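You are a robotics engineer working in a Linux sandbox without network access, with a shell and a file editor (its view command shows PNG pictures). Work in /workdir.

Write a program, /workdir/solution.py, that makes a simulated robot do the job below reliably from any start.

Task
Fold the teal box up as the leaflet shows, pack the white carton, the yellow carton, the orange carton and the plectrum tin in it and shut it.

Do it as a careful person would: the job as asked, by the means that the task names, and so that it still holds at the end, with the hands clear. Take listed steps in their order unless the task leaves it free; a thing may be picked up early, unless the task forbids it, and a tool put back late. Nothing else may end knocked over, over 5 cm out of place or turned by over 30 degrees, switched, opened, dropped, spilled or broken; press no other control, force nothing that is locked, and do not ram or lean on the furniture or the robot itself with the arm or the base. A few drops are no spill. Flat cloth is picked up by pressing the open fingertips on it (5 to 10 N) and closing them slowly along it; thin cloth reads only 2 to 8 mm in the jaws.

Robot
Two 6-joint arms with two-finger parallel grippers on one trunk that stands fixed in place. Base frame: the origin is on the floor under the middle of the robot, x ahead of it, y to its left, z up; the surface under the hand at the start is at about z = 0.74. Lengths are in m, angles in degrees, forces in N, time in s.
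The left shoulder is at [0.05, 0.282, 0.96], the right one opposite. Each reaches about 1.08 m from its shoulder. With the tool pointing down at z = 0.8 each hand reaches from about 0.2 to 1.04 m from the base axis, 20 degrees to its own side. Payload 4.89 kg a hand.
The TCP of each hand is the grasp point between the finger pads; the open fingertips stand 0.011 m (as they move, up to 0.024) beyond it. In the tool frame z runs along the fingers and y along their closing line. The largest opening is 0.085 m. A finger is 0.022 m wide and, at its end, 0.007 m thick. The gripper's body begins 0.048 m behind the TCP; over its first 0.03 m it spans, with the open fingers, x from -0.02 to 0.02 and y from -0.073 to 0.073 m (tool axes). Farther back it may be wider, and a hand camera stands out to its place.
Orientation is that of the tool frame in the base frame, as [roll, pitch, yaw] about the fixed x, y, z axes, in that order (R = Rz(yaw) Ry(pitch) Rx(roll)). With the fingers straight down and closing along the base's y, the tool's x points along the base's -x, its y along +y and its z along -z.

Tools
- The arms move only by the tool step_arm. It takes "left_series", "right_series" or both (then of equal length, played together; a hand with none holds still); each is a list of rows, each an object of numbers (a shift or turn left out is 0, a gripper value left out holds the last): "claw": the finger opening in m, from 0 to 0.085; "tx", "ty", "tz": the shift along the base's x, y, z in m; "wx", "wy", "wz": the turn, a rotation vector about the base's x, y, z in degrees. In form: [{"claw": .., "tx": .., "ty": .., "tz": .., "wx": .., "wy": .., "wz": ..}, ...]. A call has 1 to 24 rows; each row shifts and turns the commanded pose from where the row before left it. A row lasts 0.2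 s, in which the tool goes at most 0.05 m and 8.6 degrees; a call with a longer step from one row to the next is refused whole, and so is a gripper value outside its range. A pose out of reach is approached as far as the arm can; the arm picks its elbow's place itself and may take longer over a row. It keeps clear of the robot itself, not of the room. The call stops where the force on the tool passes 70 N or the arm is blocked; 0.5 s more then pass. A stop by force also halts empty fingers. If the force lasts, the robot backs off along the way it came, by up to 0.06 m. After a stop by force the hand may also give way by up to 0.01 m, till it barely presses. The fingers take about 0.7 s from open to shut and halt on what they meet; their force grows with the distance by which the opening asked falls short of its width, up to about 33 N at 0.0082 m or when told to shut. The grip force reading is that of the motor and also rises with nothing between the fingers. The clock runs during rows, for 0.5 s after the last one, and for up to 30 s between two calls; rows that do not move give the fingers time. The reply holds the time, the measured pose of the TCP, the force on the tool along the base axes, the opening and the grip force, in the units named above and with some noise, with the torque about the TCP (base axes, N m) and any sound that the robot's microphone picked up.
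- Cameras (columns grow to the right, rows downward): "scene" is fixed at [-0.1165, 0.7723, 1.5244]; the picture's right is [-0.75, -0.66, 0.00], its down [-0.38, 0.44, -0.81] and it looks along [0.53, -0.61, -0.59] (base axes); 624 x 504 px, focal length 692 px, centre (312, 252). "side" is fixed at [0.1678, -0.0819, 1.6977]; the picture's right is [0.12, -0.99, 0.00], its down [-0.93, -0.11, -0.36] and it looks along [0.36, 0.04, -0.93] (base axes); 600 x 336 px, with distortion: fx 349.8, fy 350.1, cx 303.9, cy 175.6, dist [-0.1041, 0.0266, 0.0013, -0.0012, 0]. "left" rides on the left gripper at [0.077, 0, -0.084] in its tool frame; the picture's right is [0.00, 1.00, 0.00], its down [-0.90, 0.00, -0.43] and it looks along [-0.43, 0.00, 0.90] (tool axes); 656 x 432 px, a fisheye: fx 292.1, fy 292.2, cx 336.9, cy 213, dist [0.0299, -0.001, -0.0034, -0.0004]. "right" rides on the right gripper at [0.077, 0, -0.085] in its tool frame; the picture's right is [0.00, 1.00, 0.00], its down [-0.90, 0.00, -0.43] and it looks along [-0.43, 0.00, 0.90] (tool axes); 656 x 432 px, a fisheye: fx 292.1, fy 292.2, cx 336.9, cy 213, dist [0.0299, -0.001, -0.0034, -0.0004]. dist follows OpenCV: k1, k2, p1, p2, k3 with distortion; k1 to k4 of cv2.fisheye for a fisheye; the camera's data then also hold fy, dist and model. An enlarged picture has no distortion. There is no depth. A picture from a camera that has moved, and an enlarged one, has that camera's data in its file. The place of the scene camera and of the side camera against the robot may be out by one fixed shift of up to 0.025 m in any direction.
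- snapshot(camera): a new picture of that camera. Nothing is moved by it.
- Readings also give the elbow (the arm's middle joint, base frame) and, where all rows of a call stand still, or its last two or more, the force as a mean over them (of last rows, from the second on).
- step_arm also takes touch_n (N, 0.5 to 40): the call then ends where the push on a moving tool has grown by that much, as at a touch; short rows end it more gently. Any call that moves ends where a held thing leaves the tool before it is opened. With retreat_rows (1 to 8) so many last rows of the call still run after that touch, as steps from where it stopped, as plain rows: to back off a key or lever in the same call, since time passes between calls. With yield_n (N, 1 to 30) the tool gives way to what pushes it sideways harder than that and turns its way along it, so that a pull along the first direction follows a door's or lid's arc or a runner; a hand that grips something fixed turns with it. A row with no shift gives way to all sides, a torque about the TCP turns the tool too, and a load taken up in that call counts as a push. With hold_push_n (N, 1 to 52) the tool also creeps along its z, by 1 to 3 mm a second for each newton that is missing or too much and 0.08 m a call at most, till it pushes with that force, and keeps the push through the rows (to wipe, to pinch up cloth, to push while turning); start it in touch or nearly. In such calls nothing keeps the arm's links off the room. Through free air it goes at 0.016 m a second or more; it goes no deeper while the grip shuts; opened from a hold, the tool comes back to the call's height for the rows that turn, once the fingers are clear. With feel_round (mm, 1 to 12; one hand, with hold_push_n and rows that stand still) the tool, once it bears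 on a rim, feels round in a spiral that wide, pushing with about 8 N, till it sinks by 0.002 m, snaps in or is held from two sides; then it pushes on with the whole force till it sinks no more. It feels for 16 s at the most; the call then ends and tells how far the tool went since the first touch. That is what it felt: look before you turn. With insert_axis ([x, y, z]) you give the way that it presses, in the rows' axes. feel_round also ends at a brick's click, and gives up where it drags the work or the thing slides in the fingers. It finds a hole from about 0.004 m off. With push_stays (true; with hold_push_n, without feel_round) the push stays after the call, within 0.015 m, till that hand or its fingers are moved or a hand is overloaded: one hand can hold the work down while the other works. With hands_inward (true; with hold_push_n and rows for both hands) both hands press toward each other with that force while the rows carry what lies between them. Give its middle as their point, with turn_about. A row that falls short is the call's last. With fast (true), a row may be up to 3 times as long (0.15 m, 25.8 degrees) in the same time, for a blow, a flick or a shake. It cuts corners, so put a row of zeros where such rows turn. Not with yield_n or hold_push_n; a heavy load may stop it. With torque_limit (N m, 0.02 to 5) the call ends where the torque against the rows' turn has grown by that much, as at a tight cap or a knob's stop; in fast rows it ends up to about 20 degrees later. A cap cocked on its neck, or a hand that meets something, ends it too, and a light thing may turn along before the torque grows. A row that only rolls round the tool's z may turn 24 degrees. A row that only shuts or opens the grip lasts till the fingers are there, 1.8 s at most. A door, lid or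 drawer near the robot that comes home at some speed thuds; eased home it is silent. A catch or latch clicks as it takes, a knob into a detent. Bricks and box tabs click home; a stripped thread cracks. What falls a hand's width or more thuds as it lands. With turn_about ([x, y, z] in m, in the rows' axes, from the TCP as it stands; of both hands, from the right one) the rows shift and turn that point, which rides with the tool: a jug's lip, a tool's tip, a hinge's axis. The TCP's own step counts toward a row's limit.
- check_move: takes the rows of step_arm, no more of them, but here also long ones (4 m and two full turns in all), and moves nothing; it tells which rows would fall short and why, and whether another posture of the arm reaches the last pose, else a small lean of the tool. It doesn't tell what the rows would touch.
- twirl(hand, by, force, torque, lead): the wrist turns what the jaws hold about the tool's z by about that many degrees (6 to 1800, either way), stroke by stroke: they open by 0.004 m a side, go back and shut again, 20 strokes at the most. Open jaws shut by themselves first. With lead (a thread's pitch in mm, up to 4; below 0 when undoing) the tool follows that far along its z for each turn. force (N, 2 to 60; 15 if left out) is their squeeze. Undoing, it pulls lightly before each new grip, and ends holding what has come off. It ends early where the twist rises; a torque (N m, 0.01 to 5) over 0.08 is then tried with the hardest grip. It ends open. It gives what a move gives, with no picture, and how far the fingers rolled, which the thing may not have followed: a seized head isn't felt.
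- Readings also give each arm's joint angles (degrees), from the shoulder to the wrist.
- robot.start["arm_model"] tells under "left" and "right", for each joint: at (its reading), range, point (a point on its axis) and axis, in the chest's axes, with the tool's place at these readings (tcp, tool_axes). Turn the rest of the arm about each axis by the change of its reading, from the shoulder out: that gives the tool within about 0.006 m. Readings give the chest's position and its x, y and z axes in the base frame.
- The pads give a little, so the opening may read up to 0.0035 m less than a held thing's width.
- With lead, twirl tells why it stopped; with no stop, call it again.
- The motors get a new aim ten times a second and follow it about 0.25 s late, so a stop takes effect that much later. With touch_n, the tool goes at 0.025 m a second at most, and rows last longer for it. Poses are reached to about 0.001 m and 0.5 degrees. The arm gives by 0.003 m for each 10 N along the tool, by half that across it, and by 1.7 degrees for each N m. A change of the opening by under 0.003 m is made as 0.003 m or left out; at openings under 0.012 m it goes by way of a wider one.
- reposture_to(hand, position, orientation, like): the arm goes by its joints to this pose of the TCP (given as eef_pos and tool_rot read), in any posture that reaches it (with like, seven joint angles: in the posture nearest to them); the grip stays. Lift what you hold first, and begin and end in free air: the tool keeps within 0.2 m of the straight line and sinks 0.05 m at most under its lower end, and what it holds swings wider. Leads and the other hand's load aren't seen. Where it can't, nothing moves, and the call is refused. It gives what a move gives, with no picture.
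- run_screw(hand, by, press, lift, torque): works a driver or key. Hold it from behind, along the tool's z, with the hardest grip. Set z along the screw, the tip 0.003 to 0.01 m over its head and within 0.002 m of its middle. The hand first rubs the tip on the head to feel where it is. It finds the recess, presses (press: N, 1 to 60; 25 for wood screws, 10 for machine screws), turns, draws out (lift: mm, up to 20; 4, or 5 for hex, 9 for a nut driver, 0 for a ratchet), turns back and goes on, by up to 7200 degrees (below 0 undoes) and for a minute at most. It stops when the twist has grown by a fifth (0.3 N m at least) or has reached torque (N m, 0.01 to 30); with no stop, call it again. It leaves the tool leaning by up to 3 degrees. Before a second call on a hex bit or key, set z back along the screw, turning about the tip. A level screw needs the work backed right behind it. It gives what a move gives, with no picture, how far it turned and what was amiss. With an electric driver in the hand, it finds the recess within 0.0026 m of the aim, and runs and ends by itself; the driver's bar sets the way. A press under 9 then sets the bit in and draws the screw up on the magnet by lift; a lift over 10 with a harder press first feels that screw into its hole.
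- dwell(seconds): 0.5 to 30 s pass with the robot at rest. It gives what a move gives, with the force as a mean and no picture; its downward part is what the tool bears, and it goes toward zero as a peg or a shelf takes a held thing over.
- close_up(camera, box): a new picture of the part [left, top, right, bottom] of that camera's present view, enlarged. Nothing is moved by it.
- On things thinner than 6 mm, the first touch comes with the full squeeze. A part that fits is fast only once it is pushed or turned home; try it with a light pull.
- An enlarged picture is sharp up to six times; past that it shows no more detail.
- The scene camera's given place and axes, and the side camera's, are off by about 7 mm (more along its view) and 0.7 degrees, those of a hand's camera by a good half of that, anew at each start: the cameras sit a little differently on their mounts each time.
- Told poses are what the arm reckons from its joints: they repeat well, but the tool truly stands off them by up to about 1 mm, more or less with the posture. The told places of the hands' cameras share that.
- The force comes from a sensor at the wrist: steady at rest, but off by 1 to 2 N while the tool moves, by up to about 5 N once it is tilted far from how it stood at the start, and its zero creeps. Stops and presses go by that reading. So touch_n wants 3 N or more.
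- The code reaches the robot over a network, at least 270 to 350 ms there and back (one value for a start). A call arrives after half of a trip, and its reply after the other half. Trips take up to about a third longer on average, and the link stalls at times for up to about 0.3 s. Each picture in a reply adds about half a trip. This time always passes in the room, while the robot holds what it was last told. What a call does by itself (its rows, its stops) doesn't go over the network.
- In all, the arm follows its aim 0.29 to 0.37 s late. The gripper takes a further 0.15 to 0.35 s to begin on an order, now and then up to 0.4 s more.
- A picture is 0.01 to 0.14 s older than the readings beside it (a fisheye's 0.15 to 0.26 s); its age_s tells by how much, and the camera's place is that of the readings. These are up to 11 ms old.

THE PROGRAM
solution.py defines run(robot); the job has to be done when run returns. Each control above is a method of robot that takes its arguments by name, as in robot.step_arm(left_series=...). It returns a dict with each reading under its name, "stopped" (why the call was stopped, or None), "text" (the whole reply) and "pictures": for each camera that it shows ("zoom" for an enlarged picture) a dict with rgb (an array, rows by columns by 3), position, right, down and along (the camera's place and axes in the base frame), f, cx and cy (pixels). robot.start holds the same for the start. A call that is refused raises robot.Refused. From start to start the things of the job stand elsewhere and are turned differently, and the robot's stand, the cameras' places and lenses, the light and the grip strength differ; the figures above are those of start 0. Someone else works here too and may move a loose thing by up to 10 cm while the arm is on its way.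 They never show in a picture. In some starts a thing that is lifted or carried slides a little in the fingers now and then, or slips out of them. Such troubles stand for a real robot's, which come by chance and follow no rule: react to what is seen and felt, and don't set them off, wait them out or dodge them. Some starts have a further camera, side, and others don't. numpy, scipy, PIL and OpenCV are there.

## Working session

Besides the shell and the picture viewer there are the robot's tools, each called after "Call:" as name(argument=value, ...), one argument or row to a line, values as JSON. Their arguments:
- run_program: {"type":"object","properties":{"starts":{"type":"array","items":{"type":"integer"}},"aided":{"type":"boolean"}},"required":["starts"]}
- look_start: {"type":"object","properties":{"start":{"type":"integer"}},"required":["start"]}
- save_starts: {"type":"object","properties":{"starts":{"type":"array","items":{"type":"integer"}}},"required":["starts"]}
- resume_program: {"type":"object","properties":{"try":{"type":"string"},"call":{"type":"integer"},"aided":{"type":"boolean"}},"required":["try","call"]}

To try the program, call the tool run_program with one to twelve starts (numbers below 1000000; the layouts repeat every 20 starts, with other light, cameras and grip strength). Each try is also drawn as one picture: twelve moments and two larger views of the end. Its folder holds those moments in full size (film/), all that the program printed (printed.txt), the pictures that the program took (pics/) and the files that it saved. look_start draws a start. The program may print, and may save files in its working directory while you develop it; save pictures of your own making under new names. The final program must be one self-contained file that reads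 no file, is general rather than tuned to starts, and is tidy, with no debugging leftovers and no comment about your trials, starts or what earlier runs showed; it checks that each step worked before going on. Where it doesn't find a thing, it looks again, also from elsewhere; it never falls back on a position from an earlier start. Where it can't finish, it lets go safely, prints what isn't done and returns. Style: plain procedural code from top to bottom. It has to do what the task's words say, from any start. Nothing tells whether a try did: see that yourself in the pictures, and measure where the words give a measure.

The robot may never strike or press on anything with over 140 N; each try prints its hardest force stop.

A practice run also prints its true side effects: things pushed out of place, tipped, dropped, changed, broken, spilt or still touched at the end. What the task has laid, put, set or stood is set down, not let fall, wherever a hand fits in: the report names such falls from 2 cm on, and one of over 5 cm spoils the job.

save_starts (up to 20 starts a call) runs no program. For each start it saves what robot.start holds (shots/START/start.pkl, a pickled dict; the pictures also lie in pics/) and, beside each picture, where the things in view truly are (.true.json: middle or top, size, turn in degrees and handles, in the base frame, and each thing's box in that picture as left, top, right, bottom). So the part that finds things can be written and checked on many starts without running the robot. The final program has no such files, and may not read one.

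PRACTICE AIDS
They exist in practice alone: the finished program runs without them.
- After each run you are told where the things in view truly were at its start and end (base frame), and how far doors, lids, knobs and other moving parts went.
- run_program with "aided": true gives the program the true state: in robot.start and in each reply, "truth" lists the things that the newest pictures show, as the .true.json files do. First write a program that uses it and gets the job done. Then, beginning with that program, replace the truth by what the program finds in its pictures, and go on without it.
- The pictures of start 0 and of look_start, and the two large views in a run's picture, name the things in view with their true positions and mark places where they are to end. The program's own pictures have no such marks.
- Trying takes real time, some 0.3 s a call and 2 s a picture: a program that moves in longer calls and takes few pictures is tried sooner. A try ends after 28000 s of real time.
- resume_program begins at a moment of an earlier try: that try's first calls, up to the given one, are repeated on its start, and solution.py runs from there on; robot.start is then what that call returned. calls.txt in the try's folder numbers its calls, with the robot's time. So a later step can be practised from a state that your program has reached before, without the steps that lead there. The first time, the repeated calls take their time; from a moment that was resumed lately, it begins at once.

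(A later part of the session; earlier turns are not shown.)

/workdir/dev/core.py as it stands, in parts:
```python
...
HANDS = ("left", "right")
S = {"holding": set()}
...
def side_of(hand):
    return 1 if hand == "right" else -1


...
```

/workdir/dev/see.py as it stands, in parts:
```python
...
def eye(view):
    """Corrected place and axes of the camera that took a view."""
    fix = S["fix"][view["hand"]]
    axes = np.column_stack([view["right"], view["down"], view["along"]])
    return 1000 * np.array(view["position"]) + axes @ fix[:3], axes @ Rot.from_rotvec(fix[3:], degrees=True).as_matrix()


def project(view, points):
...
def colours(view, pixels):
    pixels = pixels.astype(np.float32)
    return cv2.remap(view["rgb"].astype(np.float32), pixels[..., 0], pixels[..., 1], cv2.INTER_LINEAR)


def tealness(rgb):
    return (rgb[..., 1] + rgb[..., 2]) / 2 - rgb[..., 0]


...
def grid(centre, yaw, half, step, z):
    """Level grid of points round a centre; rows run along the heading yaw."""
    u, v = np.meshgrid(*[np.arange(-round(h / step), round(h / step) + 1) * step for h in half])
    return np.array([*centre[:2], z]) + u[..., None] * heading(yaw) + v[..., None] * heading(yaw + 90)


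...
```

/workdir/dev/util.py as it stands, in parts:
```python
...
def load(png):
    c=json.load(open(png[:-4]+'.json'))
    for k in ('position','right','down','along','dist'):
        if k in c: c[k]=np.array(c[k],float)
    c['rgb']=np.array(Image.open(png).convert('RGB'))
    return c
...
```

View /tmp/m.png

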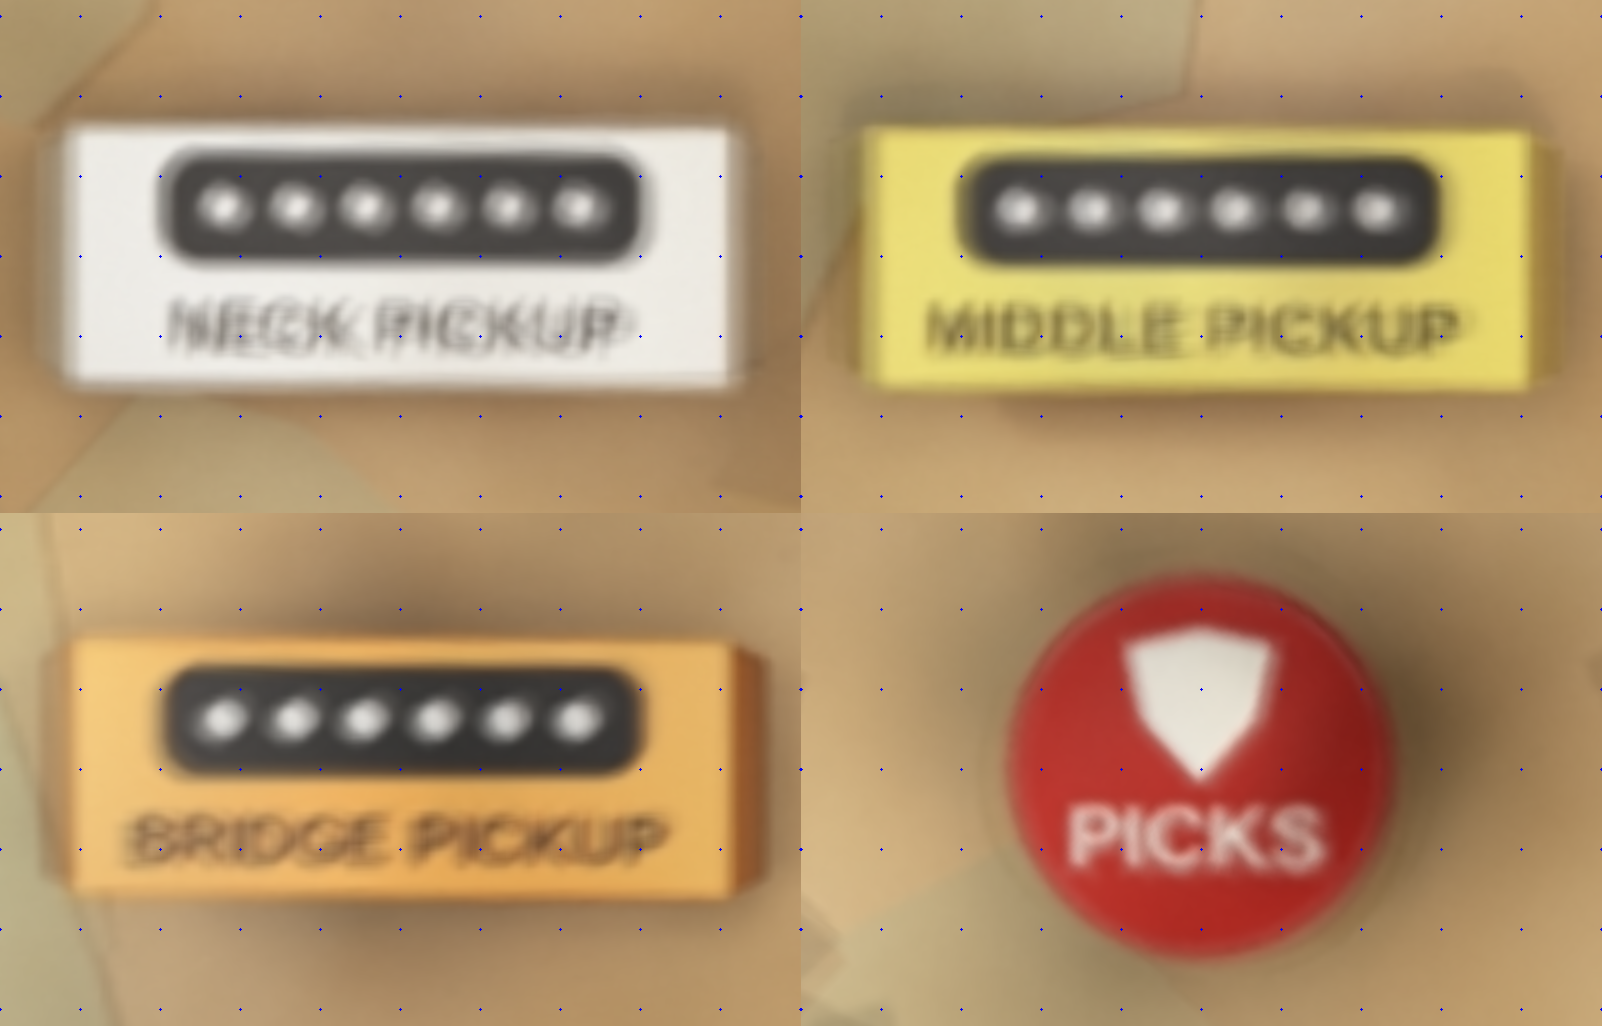

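```bash
cd /workdir; cat > dev/things.py <<'E'


CARTONS = ("white carton", "yellow carton", "orange carton")
TIN = "plectrum tin"


def carton_top(step):
    """Brightness of a carton's top: a dark bar with six dots, and a line of print beside it."""
    u, v, _ = grid([0, 0], 0, (38, 15), step, 0).transpose(2, 0, 1)
    bar = np.hypot(np.maximum(abs(u) - 25, 0), np.maximum(abs(v - 6) - 2, 0))
    dots = np.hypot((u % 8.9) - 4.45, v - 6) + 9 * (abs(u) > 27)
    top = 1 - np.clip((5 - bar) / step + 0.5, 0, 1) + np.clip((2.5 - dots) / step + 0.5, 0, 1) - 0.3 * (abs(u) < 31) * (abs(v + 8.7) < 3.5)
    return cv2.GaussianBlur(np.float32(top), (0, 0), 1.2 / step)


def cartons_in(view, centre, half, z, step=2.0, yaws=range(0, 180, 6)):
    """Cartons round a centre with their tops at z, best first: (likeness, place, yaw, colour)."""
    top, found = carton_top(step), []
    for yaw in yaws:
        points = grid(centre, yaw, (half + 40, half + 16), step, z)
        rgb = colours(view, project(view, points))
        for flip in (1, -1):
            score = cv2.matchTemplate(cv2.GaussianBlur(rgb[..., 0], (0, 0), 0.7), top[::flip, ::flip].copy(), cv2.TM_CCOEFF_NORMED)
            for row, column in np.argwhere((score > 0.55) & (score == cv2.dilate(score, np.ones((9, 9))))):
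                patch = rgb[row:row + top.shape[0], column:column + top.shape[1]]
                colour = np.median(patch[top[::flip, ::flip] > 0.93], axis=0)
                if tealness(colour) < 0.1 * colour[0] and colour[0] > 60 and patch[..., 0].std() > 0.1 * colour[0]:
                    found.append((score[row, column], points[row + top.shape[0] // 2, column + top.shape[1] // 2], yaw + 90 - 90 * flip, colour))
    return apart(found)


def apart(found):
    kept = []
    for one in sorted(found, key=lambda f: -f[0]):
        if all(np.linalg.norm(one[1] - k[1]) > 27 for k in kept):
            kept.append(one)
    return kept


def tins_in(view, centre, half, z, step=2.0):
    """The same for the tin, which is red, or white where it glares, and never yellowish like the table."""
    points = grid(centre, 0, (half + 36, half + 36), step, z)
    rgb = colours(view, project(view, points))
    yellow = (rgb[..., 1] - rgb[..., 2]) / (rgb[..., 0] + 1)
    metal = np.clip(1.75 - 1.9 * yellow / 0.22, 0, 1) * (rgb[..., 0] > rgb[..., 1] - 8) * (rgb[..., 0] > 45)
    around, place = grid([0, 0], 0, (36, 36), step, 0)[..., :2], eye(view)[0]
    foot = (place - [*centre[:2], 0])[:2] * 16 / (place[2] - z + 16) * (half < 30)
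    shape = np.max([np.clip((24 * (1 - 16 * k / (place[2] - z + 16)) - np.linalg.norm(around - k * foot, axis=2)) / step + 0.5, 0, 1) for k in (0, 0.5, 1)], axis=0)
    score = cv2.matchTemplate(np.float32(metal), np.float32(shape), cv2.TM_CCOEFF_NORMED)
    n = len(shape) // 2
    return apart([(score[r, c], points[r + n, c + n], 0, rgb[r + n, c + n]) for r, c in np.argwhere((score > 0.55) & (score == cv2.dilate(score, np.ones((9, 9)))))])
E
cat > dev/t5.py <<'E'
import pickle,glob,time,sys
exec(open('dev/core.py').read()+open('dev/see.py').read()+open('dev/things.py').read())
np.set_printoptions(precision=1,suppress=True,linewidth=200)
for d in sorted(glob.glob('runs/037_*')):
    shots,T=pickle.load(open(d+'/survey.pkl','rb'))
    V={(t,h):dict(p,hand=h) for t,h,p,_ in shots}
    p,S['fix']=pickle.load(open(d+'/calib.pkl','rb'))
    def name(f):
        n=min(CARTONS+(TIN,),key=lambda n:np.linalg.norm(1000*np.array(T[n]['centre'][:2])-f[1][:2])); e=np.linalg.norm(1000*np.array(T[n]['centre'][:2])-f[1][:2])
        c=f[3]
        return f"{n[0]}:{f[0]:.2f}/{e:.0f}/{(f[2]-T[n]['yaw']+180)%360-180:.0f}/s{(c[0]-c[2])/c[0]:.2f}h{(c[1]-c[2])/(c[0]-c[2]+1):.2f}" if e<15 else f"X{f[0]:.2f}@{f[1][0]:.0f},{f[1][1]:.0f}"
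    t0=time.time(); o=[]
    for h in HANDS:
        c=[520,-260*side_of(h)]
        o.append(' '.join(name(f) for f in cartons_in(V['A',h],c,300,760)))
        o.append(' '.join(name(f).split('/s')[0] for f in tins_in(V['A',h],c,300,756) if 300<f[1][0]<720 and abs(f[1][1])<480))
    print(d[-2:],' | '.join(o),round(time.time()-t0,1))
    o=[]
    for n,h,tag in (("white carton","left","w50"),("yellow carton","left","y50"),("orange carton","right","w50"),("plectrum tin","right","y50")):
        t=T[n]; c=1000*np.array(t['centre'])
        f=(cartons_in(V[tag,h],c,8,760,0.5,t['yaw']+np.arange(-6,6.1,1)) if 'carton' in n else tins_in(V[tag,h],c,8,756,0.5))
        o.append(f"{f[0][0]:.2f} {f[0][1][:2]-c[:2]} {f[0][2]-t['yaw']:.0f}" if f else '-')
    print('     ',' | '.join(o))
E
python3 dev/t5.py
```

```text
20 w:0.86/1/-3/s0.02h0.75 y:0.86/1/2/s0.37h0.94 X0.62@412,255 X0.59@669,148 X0.59@341,29 X0.59@468,242 X0.59@296,58 X0.59@622,368 X0.58@267,121 X0.58@502,272 X0.58@296,356 X0.57@522,212 X0.57@358,138 X0.56@628,-77 X0.56@592,171 X0.56@848,125 X0.56@296,176 X0.55@604,400 | X1.00@478,6 X1.00@588,6 X1.00@570,60 X1.00@330,288 X1.00@470,318 X1.00@558,336 X1.00@372,338 X1.00@470,354 X1.00@506,360 X1.00@612,74 X1.00@500,88 X1.00@668,206 X1.00@520,336 X1.00@530,374 X1.00@478,380 X0.98@438,350 X0.97@440,396 X0.94@360,0 X0.94@396,0 X0.94@508,6 X0.94@616,6 X0.94@554,10 X0.94@632,54 X0.91@406,322 X0.82@600,36 X0.75@370,386 X0.67@406,88 X0.67@702,184 X0.67@696,220 X0.61@436,234 X0.61@402,214 X0.59@404,388 | o:0.85/1/-2/s0.33h0.72 X0.61@294,-63 X0.59@633,-96 X0.59@342,14 X0.58@636,-366 X0.58@548,-92 X0.57@547,-237 X0.57@824,-103 X0.57@294,-282 X0.57@362,123 X0.56@270,-112 X0.56@294,-178 X0.55@394,-66 X0.55@442,-306 | X1.00@676,-182 X0.94@636,-40 X0.94@490,-34 X0.94@680,-16 p:0.87/2/-120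 X0.79@422,-98 X0.76@710,-288 X0.67@692,-150 X0.61@630,-344 X0.59@524,38 X0.58@482,38 1.3
      0.95 [ 1.4 -0.3] 0 | 0.82 [ 1.  -0.5] 0 | 0.89 [-0.3  1.1] 0 | 0.92 [ 1.5 -1. ] -120
21 w:0.90/0/2/s0.07h0.58 y:0.87/1/-2/s0.44h0.79 X0.65@585,270 X0.64@469,236 X0.60@780,31 X0.59@621,356 X0.59@264,124 X0.58@466,17 X0.56@542,76 X0.55@699,51 | X1.00@380,98 X1.00@652,120 X1.00@590,174 X1.00@566,206 X0.94@380,54 X0.71@590,222 X0.67@594,116 X0.67@466,130 X0.67@380,172 X0.67@650,184 X0.62@526,286 X0.61@496,260 | X0.72@625,-309 o:0.72/1/-1/s0.36h0.91 X0.60@743,-213 X0.59@450,-106 X0.59@631,-355 X0.59@467,1 X0.58@506,-188 X0.58@662,-211 X0.57@266,-114 X0.56@645,-435 | X1.00@648,-152 X1.00@634,2 X1.00@656,18 X0.94@386,-170 X0.94@618,-170 X0.94@406,-144 X0.94@590,-144 X0.94@622,-142 X0.94@596,-116 X0.94@386,-104 p:0.93/1/169 X0.59@638,-118 1.0
      0.96 [-1.1 -0.3] 0 | 0.95 [-1.1 -0.2] 0 | 0.96 [-0.3 -0.4] -1 | 0.92 [0.  0.5] 169
22 y:0.94/13/-180/s0.27h0.80 w:0.89/13/-177/s0.05h0.56 X0.69@438,229 X0.63@827,150 X0.63@747,113 X0.62@556,254 X0.59@631,341 X0.59@649,60 X0.58@296,64 X0.58@770,199 X0.58@266,123 X0.57@296,176 X0.57@304,-13 X0.56@338,96 X0.56@421,142 X0.56@778,130 X0.56@874,121 X0.55@647,418 X0.55@847,213 | X0.94@368,20 X0.94@368,52 X0.65@458,200 X0.63@474,238 X0.62@636,168 X0.60@700,30 | o:0.89/4/1/s0.31h0.68 X0.61@579,-176 X0.58@640,-380 X0.58@811,-39 X0.58@345,-111 X0.58@867,-272 X0.57@296,-180 X0.57@496,-159 X0.57@268,-124 X0.56@805,-177 X0.56@623,-409 X0.56@798,-130 X0.55@296,-282 | X1.00@568,-76 X1.00@606,-76 X1.00@590,-14 X1.00@492,-12 X1.00@536,14 X1.00@482,20 X0.94@526,-70 X0.94@502,-40 X0.94@506,36 p:0.88/1/151 X0.84@588,-42 X0.71@352,-20 X0.67@634,-54 1.3
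      0.95 [ 1.3 -0.7] 1 | 0.93 [1.1 0.4] -1 | 0.92 [ 1.1 -1.2] 1 | 0.93 [ 2.5 -0.5] 151
23 w:0.90/10/-177/s0.18h0.59 X0.61@366,-75 X0.61@488,366 X0.60@444,44 X0.60@760,190 X0.59@489,-142 X0.58@360,480 X0.58@267,119 X0.58@452,154 X0.58@390,500 X0.57@505,-33 X0.57@622,374 X0.56@522,218 X0.56@390,-14 X0.56@681,206 X0.55@597,403 | X1.00@490,84 X1.00@604,132 X1.00@490,134 X1.00@588,170 X0.96@626,90 X0.94@584,2 X0.94@582,32 X0.94@640,42 X0.94@488,52 X0.94@590,58 X0.94@618,62 X0.94@648,68 X0.94@590,102 X0.67@450,266 X0.67@602,274 X0.66@518,342 X0.66@516,386 X0.58@450,234 | o:0.91/0/0/s0.46h0.63 X0.62@374,-242 X0.60@444,28 X0.59@745,-56 X0.59@635,-366 X0.58@633,-218 X0.58@506,-48 X0.58@266,-115 X0.57@663,-58 X0.57@290,-163 | X1.00@400,-178 X1.00@604,-74 X1.00@468,-64 X1.00@506,-62 X1.00@438,-54 X1.00@532,-52 X1.00@588,-50 X1.00@566,-24 X1.00@490,-472 X1.00@652,-152 X1.00@386,-148 X1.00@620,-132 X1.00@398,-114 X1.00@396,-30 p:0.98/2/-116 X0.94@518,-474 X0.94@570,-92 X0.94@648,-68 X0.94@562,-62 X0.94@634,-30 X0.73@696,-424 X0.71@508,-106 X0.67@630,-470 X0.67@544,-462 X0.67@382,-54 X0.62@456,-244 X0.59@496,-344 1.0
      0.94 [1.5 0.1] 0 | 0.91 [1.1 1.2] 0 | 0.90 [-0.5  0.1] 0 | 0.91 [ 0.  -0.5] -116
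24 y:0.89/3/0/s0.45h0.81 w:0.84/2/-2/s0.06h0.59 X0.70@544,298 X0.61@842,97 X0.60@494,333 X0.60@905,233 X0.60@414,294 X0.59@681,134 X0.59@619,-88 X0.59@343,50 X0.58@280,180 X0.58@371,158 X0.58@632,371 X0.56@883,81 X0.56@606,164 X0.55@454,207 | X1.00@326,176 X1.00@546,238 X1.00@620,302 X1.00@656,318 X1.00@564,4 X1.00@606,4 X1.00@484,12 X1.00@612,72 X1.00@616,330 X1.00@476,378 X0.94@516,14 X0.94@520,130 X0.83@606,368 X0.81@506,106 X0.71@392,370 X0.68@442,276 X0.67@446,316 X0.67@520,248 X0.64@668,362 X0.60@712,308 | o:0.88/1/0/s0.50h0.56 X0.67@498,-218 X0.61@619,-105 X0.58@640,-348 X0.58@386,-49 X0.58@540,-92 X0.58@342,36 X0.57@788,-27 X0.56@808,-54 X0.55@294,-58 | X1.00@646,-246 X1.00@334,-236 X1.00@586,-188 X1.00@342,-184 X1.00@414,-156 X1.00@338,-150 X1.00@456,-144 X1.00@432,-126 X1.00@346,-78 X1.00@336,-48 X1.00@688,-2 X1.00@698,26 X1.00@646,-208 X1.00@374,-134 p:0.99/0/-75 X0.94@620,-190 X0.94@656,-182 X0.94@566,-160 X0.94@632,-160 X0.94@502,-148 X0.94@374,-82 X0.94@364,-54 X0.94@378,-28 X0.94@508,-22 X0.94@664,-16 X0.94@666,16 X0.92@676,-284 X0.83@578,-134 X0.76@508,38 X0.74@590,-220 X0.71@362,-220 X0.67@628,-276 X0.65@608,-256 X0.58@710,-264 X0.55@338,-112 1.0
      0.96 [-0.4  2. ] 0 | 0.86 [0.3 1.5] 0 | 0.96 [0.5 2.5] 0 | 0.90 [1.5 1. ] -75
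25 w:0.90/1/2/s0.09h0.40 y:0.89/12/-178/s0.40h0.73 X0.71@451,297 X0.68@347,354 X0.63@799,199 X0.60@832,257 X0.59@636,352 X0.59@315,142 X0.59@627,121 X0.59@751,220 X0.59@770,58 X0.58@396,163 X0.57@350,-85 X0.57@748,176 X0.57@552,182 X0.57@841,125 X0.56@797,135 X0.56@810,227 | X1.00@322,196 X1.00@644,198 X1.00@648,228 X1.00@326,236 X1.00@404,242 X1.00@600,304 X1.00@676,382 X1.00@326,468 X0.94@676,182 X0.94@348,204 X0.82@354,476 X0.77@712,240 X0.75@600,24 X0.67@710,204 X0.67@712,272 X0.61@382,362 X0.61@352,390 | o:0.90/13/176/s0.40h0.59 X0.62@448,-154 X0.61@833,-172 X0.59@636,-366 X0.59@347,-103 X0.59@773,-101 X0.57@805,-97 X0.57@624,110 X0.57@746,-76 X0.56@841,-201 X0.56@834,-68 X0.55@584,-81 | X1.00@330,-466 X1.00@340,-416 X1.00@676,-294 X1.00@670,-232 X1.00@698,-210 X1.00@664,-160 X1.00@376,-122 X1.00@324,-70 X1.00@310,-44 X1.00@338,-44 X1.00@306,-396 X1.00@318,-368 X1.00@358,34 p:0.99/1/135 X0.94@372,-474 X0.94@310,-342 X0.94@662,-132 X0.94@676,-108 X0.94@364,-58 X0.94@488,-44 X0.94@670,18 X0.93@700,-260 X0.85@422,-18 X0.83@680,-426 X0.73@670,-260 X0.71@460,-26 X0.71@370,-24 X0.71@488,-4 X0.59@442,12 X0.57@496,-298 1.0
      0.96 [ 1.4 -0.7] 0 | 0.93 [ 1.5 -0.4] 0 | 0.90 [1.  0.5] 0 | 0.93 [1.5 0. ] 135
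27 w:0.90/13/-180/s0.17h0.49 y:0.86/2/-1/s0.47h0.82 X0.71@592,196 X0.66@446,220 X0.65@547,234 X0.62@330,-42 X0.59@373,1 X0.58@270,123 X0.58@330,6 X0.57@626,372 X0.57@446,66 X0.57@865,59 X0.57@798,102 X0.57@558,62 X0.56@802,52 X0.56@893,96 X0.55@608,403 | X1.00@376,108 X1.00@492,122 X1.00@592,138 X1.00@382,212 X1.00@422,430 X1.00@410,206 X1.00@534,238 X1.00@394,244 X1.00@556,268 X1.00@582,280 X0.94@512,4 X0.94@540,4 X0.94@526,106 X0.94@562,108 X0.88@422,468 X0.69@474,240 X0.69@478,198 X0.67@558,138 X0.59@448,118 X0.57@568,458 | X0.65@328,-298 X0.61@376,-251 X0.61@798,-72 X0.60@806,-188 X0.59@372,-12 X0.59@608,-260 X0.59@808,-224 X0.59@800,-108 X0.57@795,-30 X0.57@370,-169 X0.57@270,-113 X0.57@865,-88 X0.56@561,44 X0.56@836,-45 X0.56@604,-388 X0.56@619,-177 X0.55@448,-333 | X1.00@444,-262 X1.00@454,-202 X1.00@512,-200 X1.00@452,-164 X1.00@508,-120 X1.00@378,-102 X1.00@432,-92 X1.00@490,-90 X1.00@480,-260 X1.00@462,-228 X1.00@694,-170 X1.00@574,-122 X1.00@590,-92 X1.00@508,-8 p:0.97/0/138 X0.94@538,-236 X0.94@490,-230 X0.94@656,-224 X0.94@714,-220 X0.94@482,-202 X0.94@482,-174 X0.94@540,-172 X0.94@506,-160 X0.94@532,-142 X0.94@534,-110 X0.93@418,-124 X0.92@464,-114 X0.91@658,-336 X0.71@680,-198 X0.67@682,-316 X0.67@716,-186 1.3
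      0.97 [0.5 0.5] -1 | 0.91 [1.1 0.3] 0 | 0.92 [-0.3  0.6] 0 | 0.92 [1.  0.5] 138
29 w:0.92/2/1/s-0.03h-0.13 y:0.88/1/2/s0.33h0.96 X0.67@344,259 X0.65@783,149 X0.63@745,40 X0.63@837,153 X0.60@287,-86 X0.60@628,349 X0.60@576,111 X0.59@385,304 X0.58@822,290 X0.57@278,24 X0.57@525,274 X0.56@827,185 X0.56@827,92 X0.56@493,114 X0.56@333,92 X0.55@643,428 X0.55@843,262 | X1.00@652,180 X1.00@680,262 X1.00@328,384 X1.00@304,408 X1.00@324,432 X1.00@302,448 X1.00@340,478 X1.00@668,226 X1.00@716,258 X1.00@640,304 X0.95@702,290 X0.94@644,240 X0.94@364,376 X0.94@348,408 | o:0.92/12/-177/s0.33h0.66 X0.65@440,-209 X0.63@857,-60 X0.60@821,-223 X0.59@597,-135 X0.59@287,-99 X0.59@630,-367 X0.58@762,-138 X0.57@357,-164 X0.57@278,10 X0.57@791,-137 X0.57@837,-258 X0.56@739,-110 X0.56@356,-245 X0.56@870,-107 X0.56@812,-30 X0.56@779,-35 X0.55@514,-152 | X1.00@302,-478 X1.00@718,-296 X1.00@346,-210 X1.00@418,-54 X1.00@446,-52 X1.00@512,-48 X1.00@610,-38 X1.00@702,26 p:0.97/1/-58 X0.94@482,-70 X0.94@364,-46 X0.94@482,-40 X0.77@412,22 X0.76@708,-420 X0.67@660,-174 X0.67@634,2 X0.67@496,28 X0.63@544,22 X0.58@328,2 X0.57@496,-344 1.1
      0.93 [ 0.  -0.7] 0 | 0.92 [-0.8 -0.6] -1 | 0.93 [ 0.8 -0.7] 0 | 0.93 [ 0.  -0.5] -58
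31 w:0.92/1/-1/s0.01h0.63 y:0.88/1/-3/s0.31h0.98 X0.71@544,215 X0.59@637,362 X0.59@497,-103 X0.59@432,-12 X0.58@264,122 X0.56@571,175 X0.56@443,82 X0.55@654,446 | X1.00@414,160 X1.00@382,82 X1.00@612,90 X0.94@370,2 X0.94@564,6 X0.94@392,142 X0.94@388,174 X0.94@456,174 X0.94@602,24 X0.67@390,110 X0.67@606,118 X0.63@582,228 X0.62@548,250 | o:0.83/2/2/s0.40h0.64 X0.67@644,-267 X0.59@432,-27 X0.59@496,-117 X0.59@637,-356 X0.58@265,-120 X0.58@589,-135 X0.57@717,-42 X0.56@442,66 X0.55@359,-283 | p:0.95/1/-166 X0.94@386,-128 X0.94@396,-90 X0.94@534,-78 X0.94@584,-78 X0.94@376,-62 X0.94@606,-60 X0.94@518,-56 X0.94@564,-54 X0.94@634,-44 X0.94@534,-32 X0.94@498,-28 X0.94@656,-24 X0.65@584,-30 X0.60@460,-288 1.0
      0.95 [0.7 0.1] 0 | 0.94 [0.7 0. ] 0 | 0.96 [0.4 0.9] 0 | 0.94 [2.  0.5] -166
32 y:0.85/2/-1/s0.36h0.95 X0.85@365,380 X0.74@376,349 X0.71@546,368 X0.63@788,196 X0.62@816,257 X0.60@303,118 X0.60@490,376 X0.59@398,-94 X0.58@608,188 X0.58@638,372 X0.57@375,160 X0.57@651,85 X0.57@519,225 X0.57@830,318 X0.57@792,131 X0.56@796,317 X0.55@775,58 X0.55@914,200 | X1.00@308,178 X1.00@344,208 X1.00@342,240 X1.00@706,320 X1.00@708,384 X1.00@662,216 X1.00@696,220 X1.00@372,222 X0.99@580,136 X0.94@704,134 X0.94@698,180 X0.94@340,460 X0.72@344,376 X0.71@386,382 X0.55@546,444 | o:0.90/1/1/s0.51h0.60 X0.62@467,-203 X0.60@400,-108 X0.59@635,-359 X0.59@822,-172 X0.58@795,-104 X0.57@766,-79 X0.56@478,-83 X0.55@651,-440 | X1.00@550,-474 X1.00@666,-458 X1.00@394,-454 X1.00@562,-418 X1.00@398,-394 X1.00@556,-382 X1.00@584,-194 X1.00@698,-186 X1.00@592,-160 X1.00@550,-156 X1.00@708,-82 X1.00@338,-50 X1.00@334,-20 X1.00@332,10 X1.00@436,-476 X1.00@366,-460 X1.00@434,-444 X1.00@656,-236 X1.00@354,38 p:0.99/0/100 X0.99@310,-324 X0.94@608,-414 X0.94@626,-386 X0.94@664,10 X0.94@492,40 X0.87@658,-432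 X0.86@314,-444 X0.85@522,-398 X0.85@668,-48 X0.82@692,-6 X0.79@420,-420 X0.75@592,-386 X0.71@662,-86 X0.67@364,-362 X0.67@464,-6 X0.64@568,-344 X0.62@422,-4 X0.62@506,-298 X0.60@392,28 1.1
      - | 0.96 [-0.4 -0.6] 0 | 0.95 [ 0.5 -0.2] 0 | 0.92 [1.5 1. ] 100
35 w:0.86/2/-2/s0.07h0.68 X0.72@484,425 X0.60@485,-64 X0.60@410,66 X0.59@439,257 X0.59@266,123 X0.58@386,160 X0.58@737,160 X0.58@633,357 X0.58@596,-122 X0.57@546,-9 X0.56@531,286 y:0.56/8/179/s0.41h0.64 | X1.00@660,42 X1.00@476,74 X1.00@368,118 X1.00@606,120 X1.00@416,152 X1.00@592,182 X1.00@606,52 X1.00@600,80 X1.00@466,194 X1.00@626,200 X1.00@568,204 X0.94@518,84 X0.94@526,116 X0.94@644,120 X0.94@628,144 X0.94@368,146 X0.82@630,94 X0.73@660,74 X0.69@526,444 X0.67@630,66 X0.67@650,182 X0.67@378,440 X0.67@378,478 X0.66@488,458 | o:0.87/13/-176/s0.47h0.65 X0.66@619,-114 X0.60@624,-57 X0.60@592,-168 X0.59@631,-355 X0.58@471,-115 X0.58@409,50 X0.57@546,-25 X0.57@268,-112 X0.56@322,-185 X0.56@344,-232 | X1.00@616,-272 X1.00@426,-192 X1.00@422,-150 X1.00@438,-100 X1.00@412,-52 X1.00@438,-34 X1.00@594,-416 X1.00@380,-342 X1.00@378,-314 X1.00@636,-240 X1.00@382,-214 X1.00@630,-208 X1.00@584,-196 X1.00@396,-88 X1.00@634,-72 X1.00@592,-64 X1.00@398,6 X1.00@514,6 X1.00@546,10 X1.00@534,36 p:0.99/1/8 X0.94@640,-288 X0.94@368,-180 X0.94@578,-162 X0.94@370,-152 X0.94@382,-124 X0.94@362,-104 X0.84@594,-102 X0.84@706,-134 X0.83@650,14 X0.80@436,6 X0.79@704,-390 X0.77@380,-286 X0.76@698,-260 X0.67@560,-414 X0.67@646,-352 X0.67@658,-220 X0.67@386,-44 X0.67@490,24 X0.67@398,34 X0.59@694,-224 X0.59@706,-162 1.1
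      0.96 [0.7 0.3] 0 | 0.95 [1.7 1.2] 0 | 0.95 [0.6 1. ] 0 | 0.92 [1. 1.] 8
38 y:0.90/2/1/s0.37h0.88 w:0.89/0/2/s0.03h0.75 X0.64@776,128 X0.62@506,238 X0.61@810,183 X0.60@788,161 X0.58@639,356 X0.58@509,167 X0.56@530,-87 X0.55@841,376 | X1.00@422,14 X1.00@536,114 X1.00@474,222 X1.00@510,280 X1.00@552,288 X1.00@384,296 X1.00@336,304 X1.00@530,318 X1.00@576,318 X1.00@392,332 X1.00@390,374 X1.00@582,448 X1.00@554,10 X1.00@508,12 X1.00@384,64 X1.00@444,218 X1.00@362,374 X0.98@602,38 X0.98@336,466 X0.94@684,170 X0.94@650,224 X0.87@660,252 X0.86@444,190 X0.80@576,352 X0.75@420,412 X0.72@336,276 X0.70@530,466 X0.68@386,170 X0.67@388,210 X0.67@536,404 X0.62@340,400 | o:0.87/1/1/s0.28h0.64 X0.61@823,-271 X0.60@528,-266 X0.59@632,-369 X0.59@603,-59 X0.58@868,-172 X0.58@850,9 X0.58@760,-174 X0.58@788,-173 X0.58@791,-63 X0.58@733,-147 X0.57@387,-165 X0.57@298,-127 X0.57@761,-68 X0.57@531,-101 X0.56@836,-312 X0.56@735,-97 X0.56@816,-146 X0.56@862,-136 | X0.71@678,-128 p:0.69/0/13 1.1
      0.97 [1.1 1.5] 0 | 0.92 [ 1.6 -0.2] 0 | 0.87 [ 1.1 -0.2] 0 | 0.92 [2.5 0.5] 13
```

```bash
cd /workdir; python3 - <<'P'
import json
T=json.load(open('/workdir/shots/14/pics/000_scene.true.json'))['things']
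for t in T:
    if 'teal' in t['name']: print({k:v for k,v in t.items() if k not in('box','box_px','picture_box')})
P
grep -h "<" runs/0{28,29,30,31,32,33,34}_start14/log.txt | grep -v "^t=" | awk 'NR%9==0' | cut -c1-200 | head -12; cat dev/e2.py | head -40
```

```text
{'name': 'teal box', 'centre': [0.545, 0.079, 0.741], 'size': [0.183, 0.118, 0.003], 'yaw': -90.0, 'tilt': 0, 'foot_top_z': [0.74, 0.743]}
{'name': 'teal box inside', 'top': [0.546, 0.079, 0.743], 'size': [0.156, 0.081], 'yaw': -90.0}
{'name': 'teal box left side', 'centre': [0.545, 0.194, 0.741], 'moves': 'turns', 'axis': [1.0, -0.01, 0.0], 'pivot': [0.545, 0.171, 0.741], 'now': 0.0, 'shut_open': [90.0, 0.0]}
{'name': 'teal box left back ear', 'centre': [0.626, 0.193, 0.741], 'handles': [[0.645, 0.184, 0.741]], 'moves': 'turns', 'axis': [-0.01, -1.0, 0.0], 'pivot': [0.601, 0.194, 0.741], 'now': 0.0, 'shut_open': [90.0, 0.0]}
{'name': 'teal box left front ear', 'centre': [0.461, 0.194, 0.741], 'handles': [[0.439, 0.185, 0.741]], 'moves': 'turns', 'axis': [0.01, 1.0, 0.0], 'pivot': [0.489, 0.194, 0.741], 'now': -0.0, 'shut_open': [90.0, 0.0]}
{'name': 'teal box left lid wing', 'centre': [0.706, 0.182, 0.741], 'handles': [[0.716, 0.194, 0.741]], 'moves': 'turns', 'axis': [1.0, -0.01, 0.0], 'pivot': [0.703, 0.166, 0.741], 'now': 0.0, 'shut_open': [90.0, 0.0]}
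{'name': 'teal box right back ear', 'centre': [0.625, -0.035, 0.741], 'handles': [[0.644, -0.031, 0.741]], 'moves': 'turns', 'axis': [-0.01, -1.0, 0.0], 'pivot': [0.6, -0.036, 0.741], 'now': 0.0, 'shut_open': [90.0, 0.0]}
{'name': 'teal box right lid wing', 'centre': [0.705, -0.025, 0.741], 'handles': [[0.715, -0.038, 0.741]], 'moves': 'turns', 'axis': [-1.0, 0.01, 0.0], 'pivot': [0.702, -0.008, 0.741], 'now': 0.0, 'shut_open': [90.0, 0.0]}
{'name': 'teal box right side', 'centre': [0.544, -0.035, 0.741], 'moves': 'turns', 'axis': [-1.0, 0.01, 0.0], 'pivot': [0.544, -0.012, 0.741], 'now': 0.0, 'shut_open': [90.0, 0.0]}
{'name': 'teal box back wall', 'centre': [0.626, 0.079, 0.741], 'moves': 'turns', 'axis': [-0.01, -1.0, 0.0], 'pivot': [0.604, 0.079, 0.741], 'now': -0.0, 'shut_open': [90.0, 0.0]}
{'name': 'teal box front wall', 'centre': [0.463, 0.08, 0.741], 'moves': 'turns', 'axis': [0.01, 1.0, 0.0], 'pivot': [0.485, 0.08, 0.741], 'now': -0.0, 'shut_open': [90.0, 0.0]}
{'name': 'teal box right front ear', 'centre': [0.46, -0.034, 0.741], 'handles': [[0.437, -0.03, 0.741]], 'moves': 'turns', 'axis': [0.01, 1.0, 0.0], 'pivot': [0.488, -0.035, 0.741], 'now': -0.0, 'shut_open': [90.0, 0.0]}
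  <open> ([0.574, 0.078, 0.742], -88.0, 0) LFE=89.6 WT=76.7 IW=102.1 FW=89.5 LS=88.5 RS=88.5 RFE=89.6 RBE=-0.6 LBE=-0.6
  <pressed> ([0.575, 0.078, 0.741], -88.0, 0) RFE=90.1 WT=89.4 IW=89.6 FW=90.6 RS=89.2 LFE=90.1 RBE=-0.6 LS=89.2 LBE=-0.6
  <pose> ([0.574, 0.078, 0.742], -88.0, 0) LBE=-0.6 RLW=95.4 RBE=86.6 LS=89.2 RS=89.2 LFE=89.6
  <prised> ([0.491, 0.043, 0.742], -91.0, 0) RLW=95.4 LLW=41.9 LF=96.4 LBE=-0.5 RBE=86.5 RS=89.2 LS=89.2 IW=90.6
  <let go> ([0.489, 0.045, 0.741], -91.0, 0) LS=89.2 LBE=85.3 IW=90.6 WT=88.5 FW=89.3 BW=38.1 RLW=89.9 RBE=86.6 RS=89.2 LLW=86.9
  <let go> ([0.489, 0.045, 0.742], -92.0, 0) WT=88.5 LF=96.2 FW=89.7 IW=90.6 LLW=87.6 LS=89.5 LID=87.9 RLW=89.9 LBE=89.6 RS=89.5
def run(robot):
    begin(robot)
    S["peekat"] = [0, 110, 20]; S["peekhalf"] = 0.2
    at = panel_frame("right", (35, 212), 90, 0, 10, 36)
    bend("right", at, at(43.5, 22), 36.5, 126, 0)
    go("left", rise("left", 75), tip([-150, 173, 80], attitude(-90, 9, 180), 36))
    hold("right", 45, 160, 180)
    true_pose()
    fold_wing("left")
    hold("right", 45, 0)
    true_pose()
    fold_ear("left", 1)
    go("right", rise("right", 75), tip([130, 130, 80], attitude(-90)))
    hold("left", -35, -22, camera=-90)
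    true_pose()
    raise_back("right")
    S["peekat"] = [0, 20, 50]; S["peekhalf"] = 0.16
    go("right", tip([140, 63, 160], attitude(0)))
    hold_front("left")
    true_pose()
    shut_lid("right")
    robot.dwell(seconds=10)
    peek("end")
```

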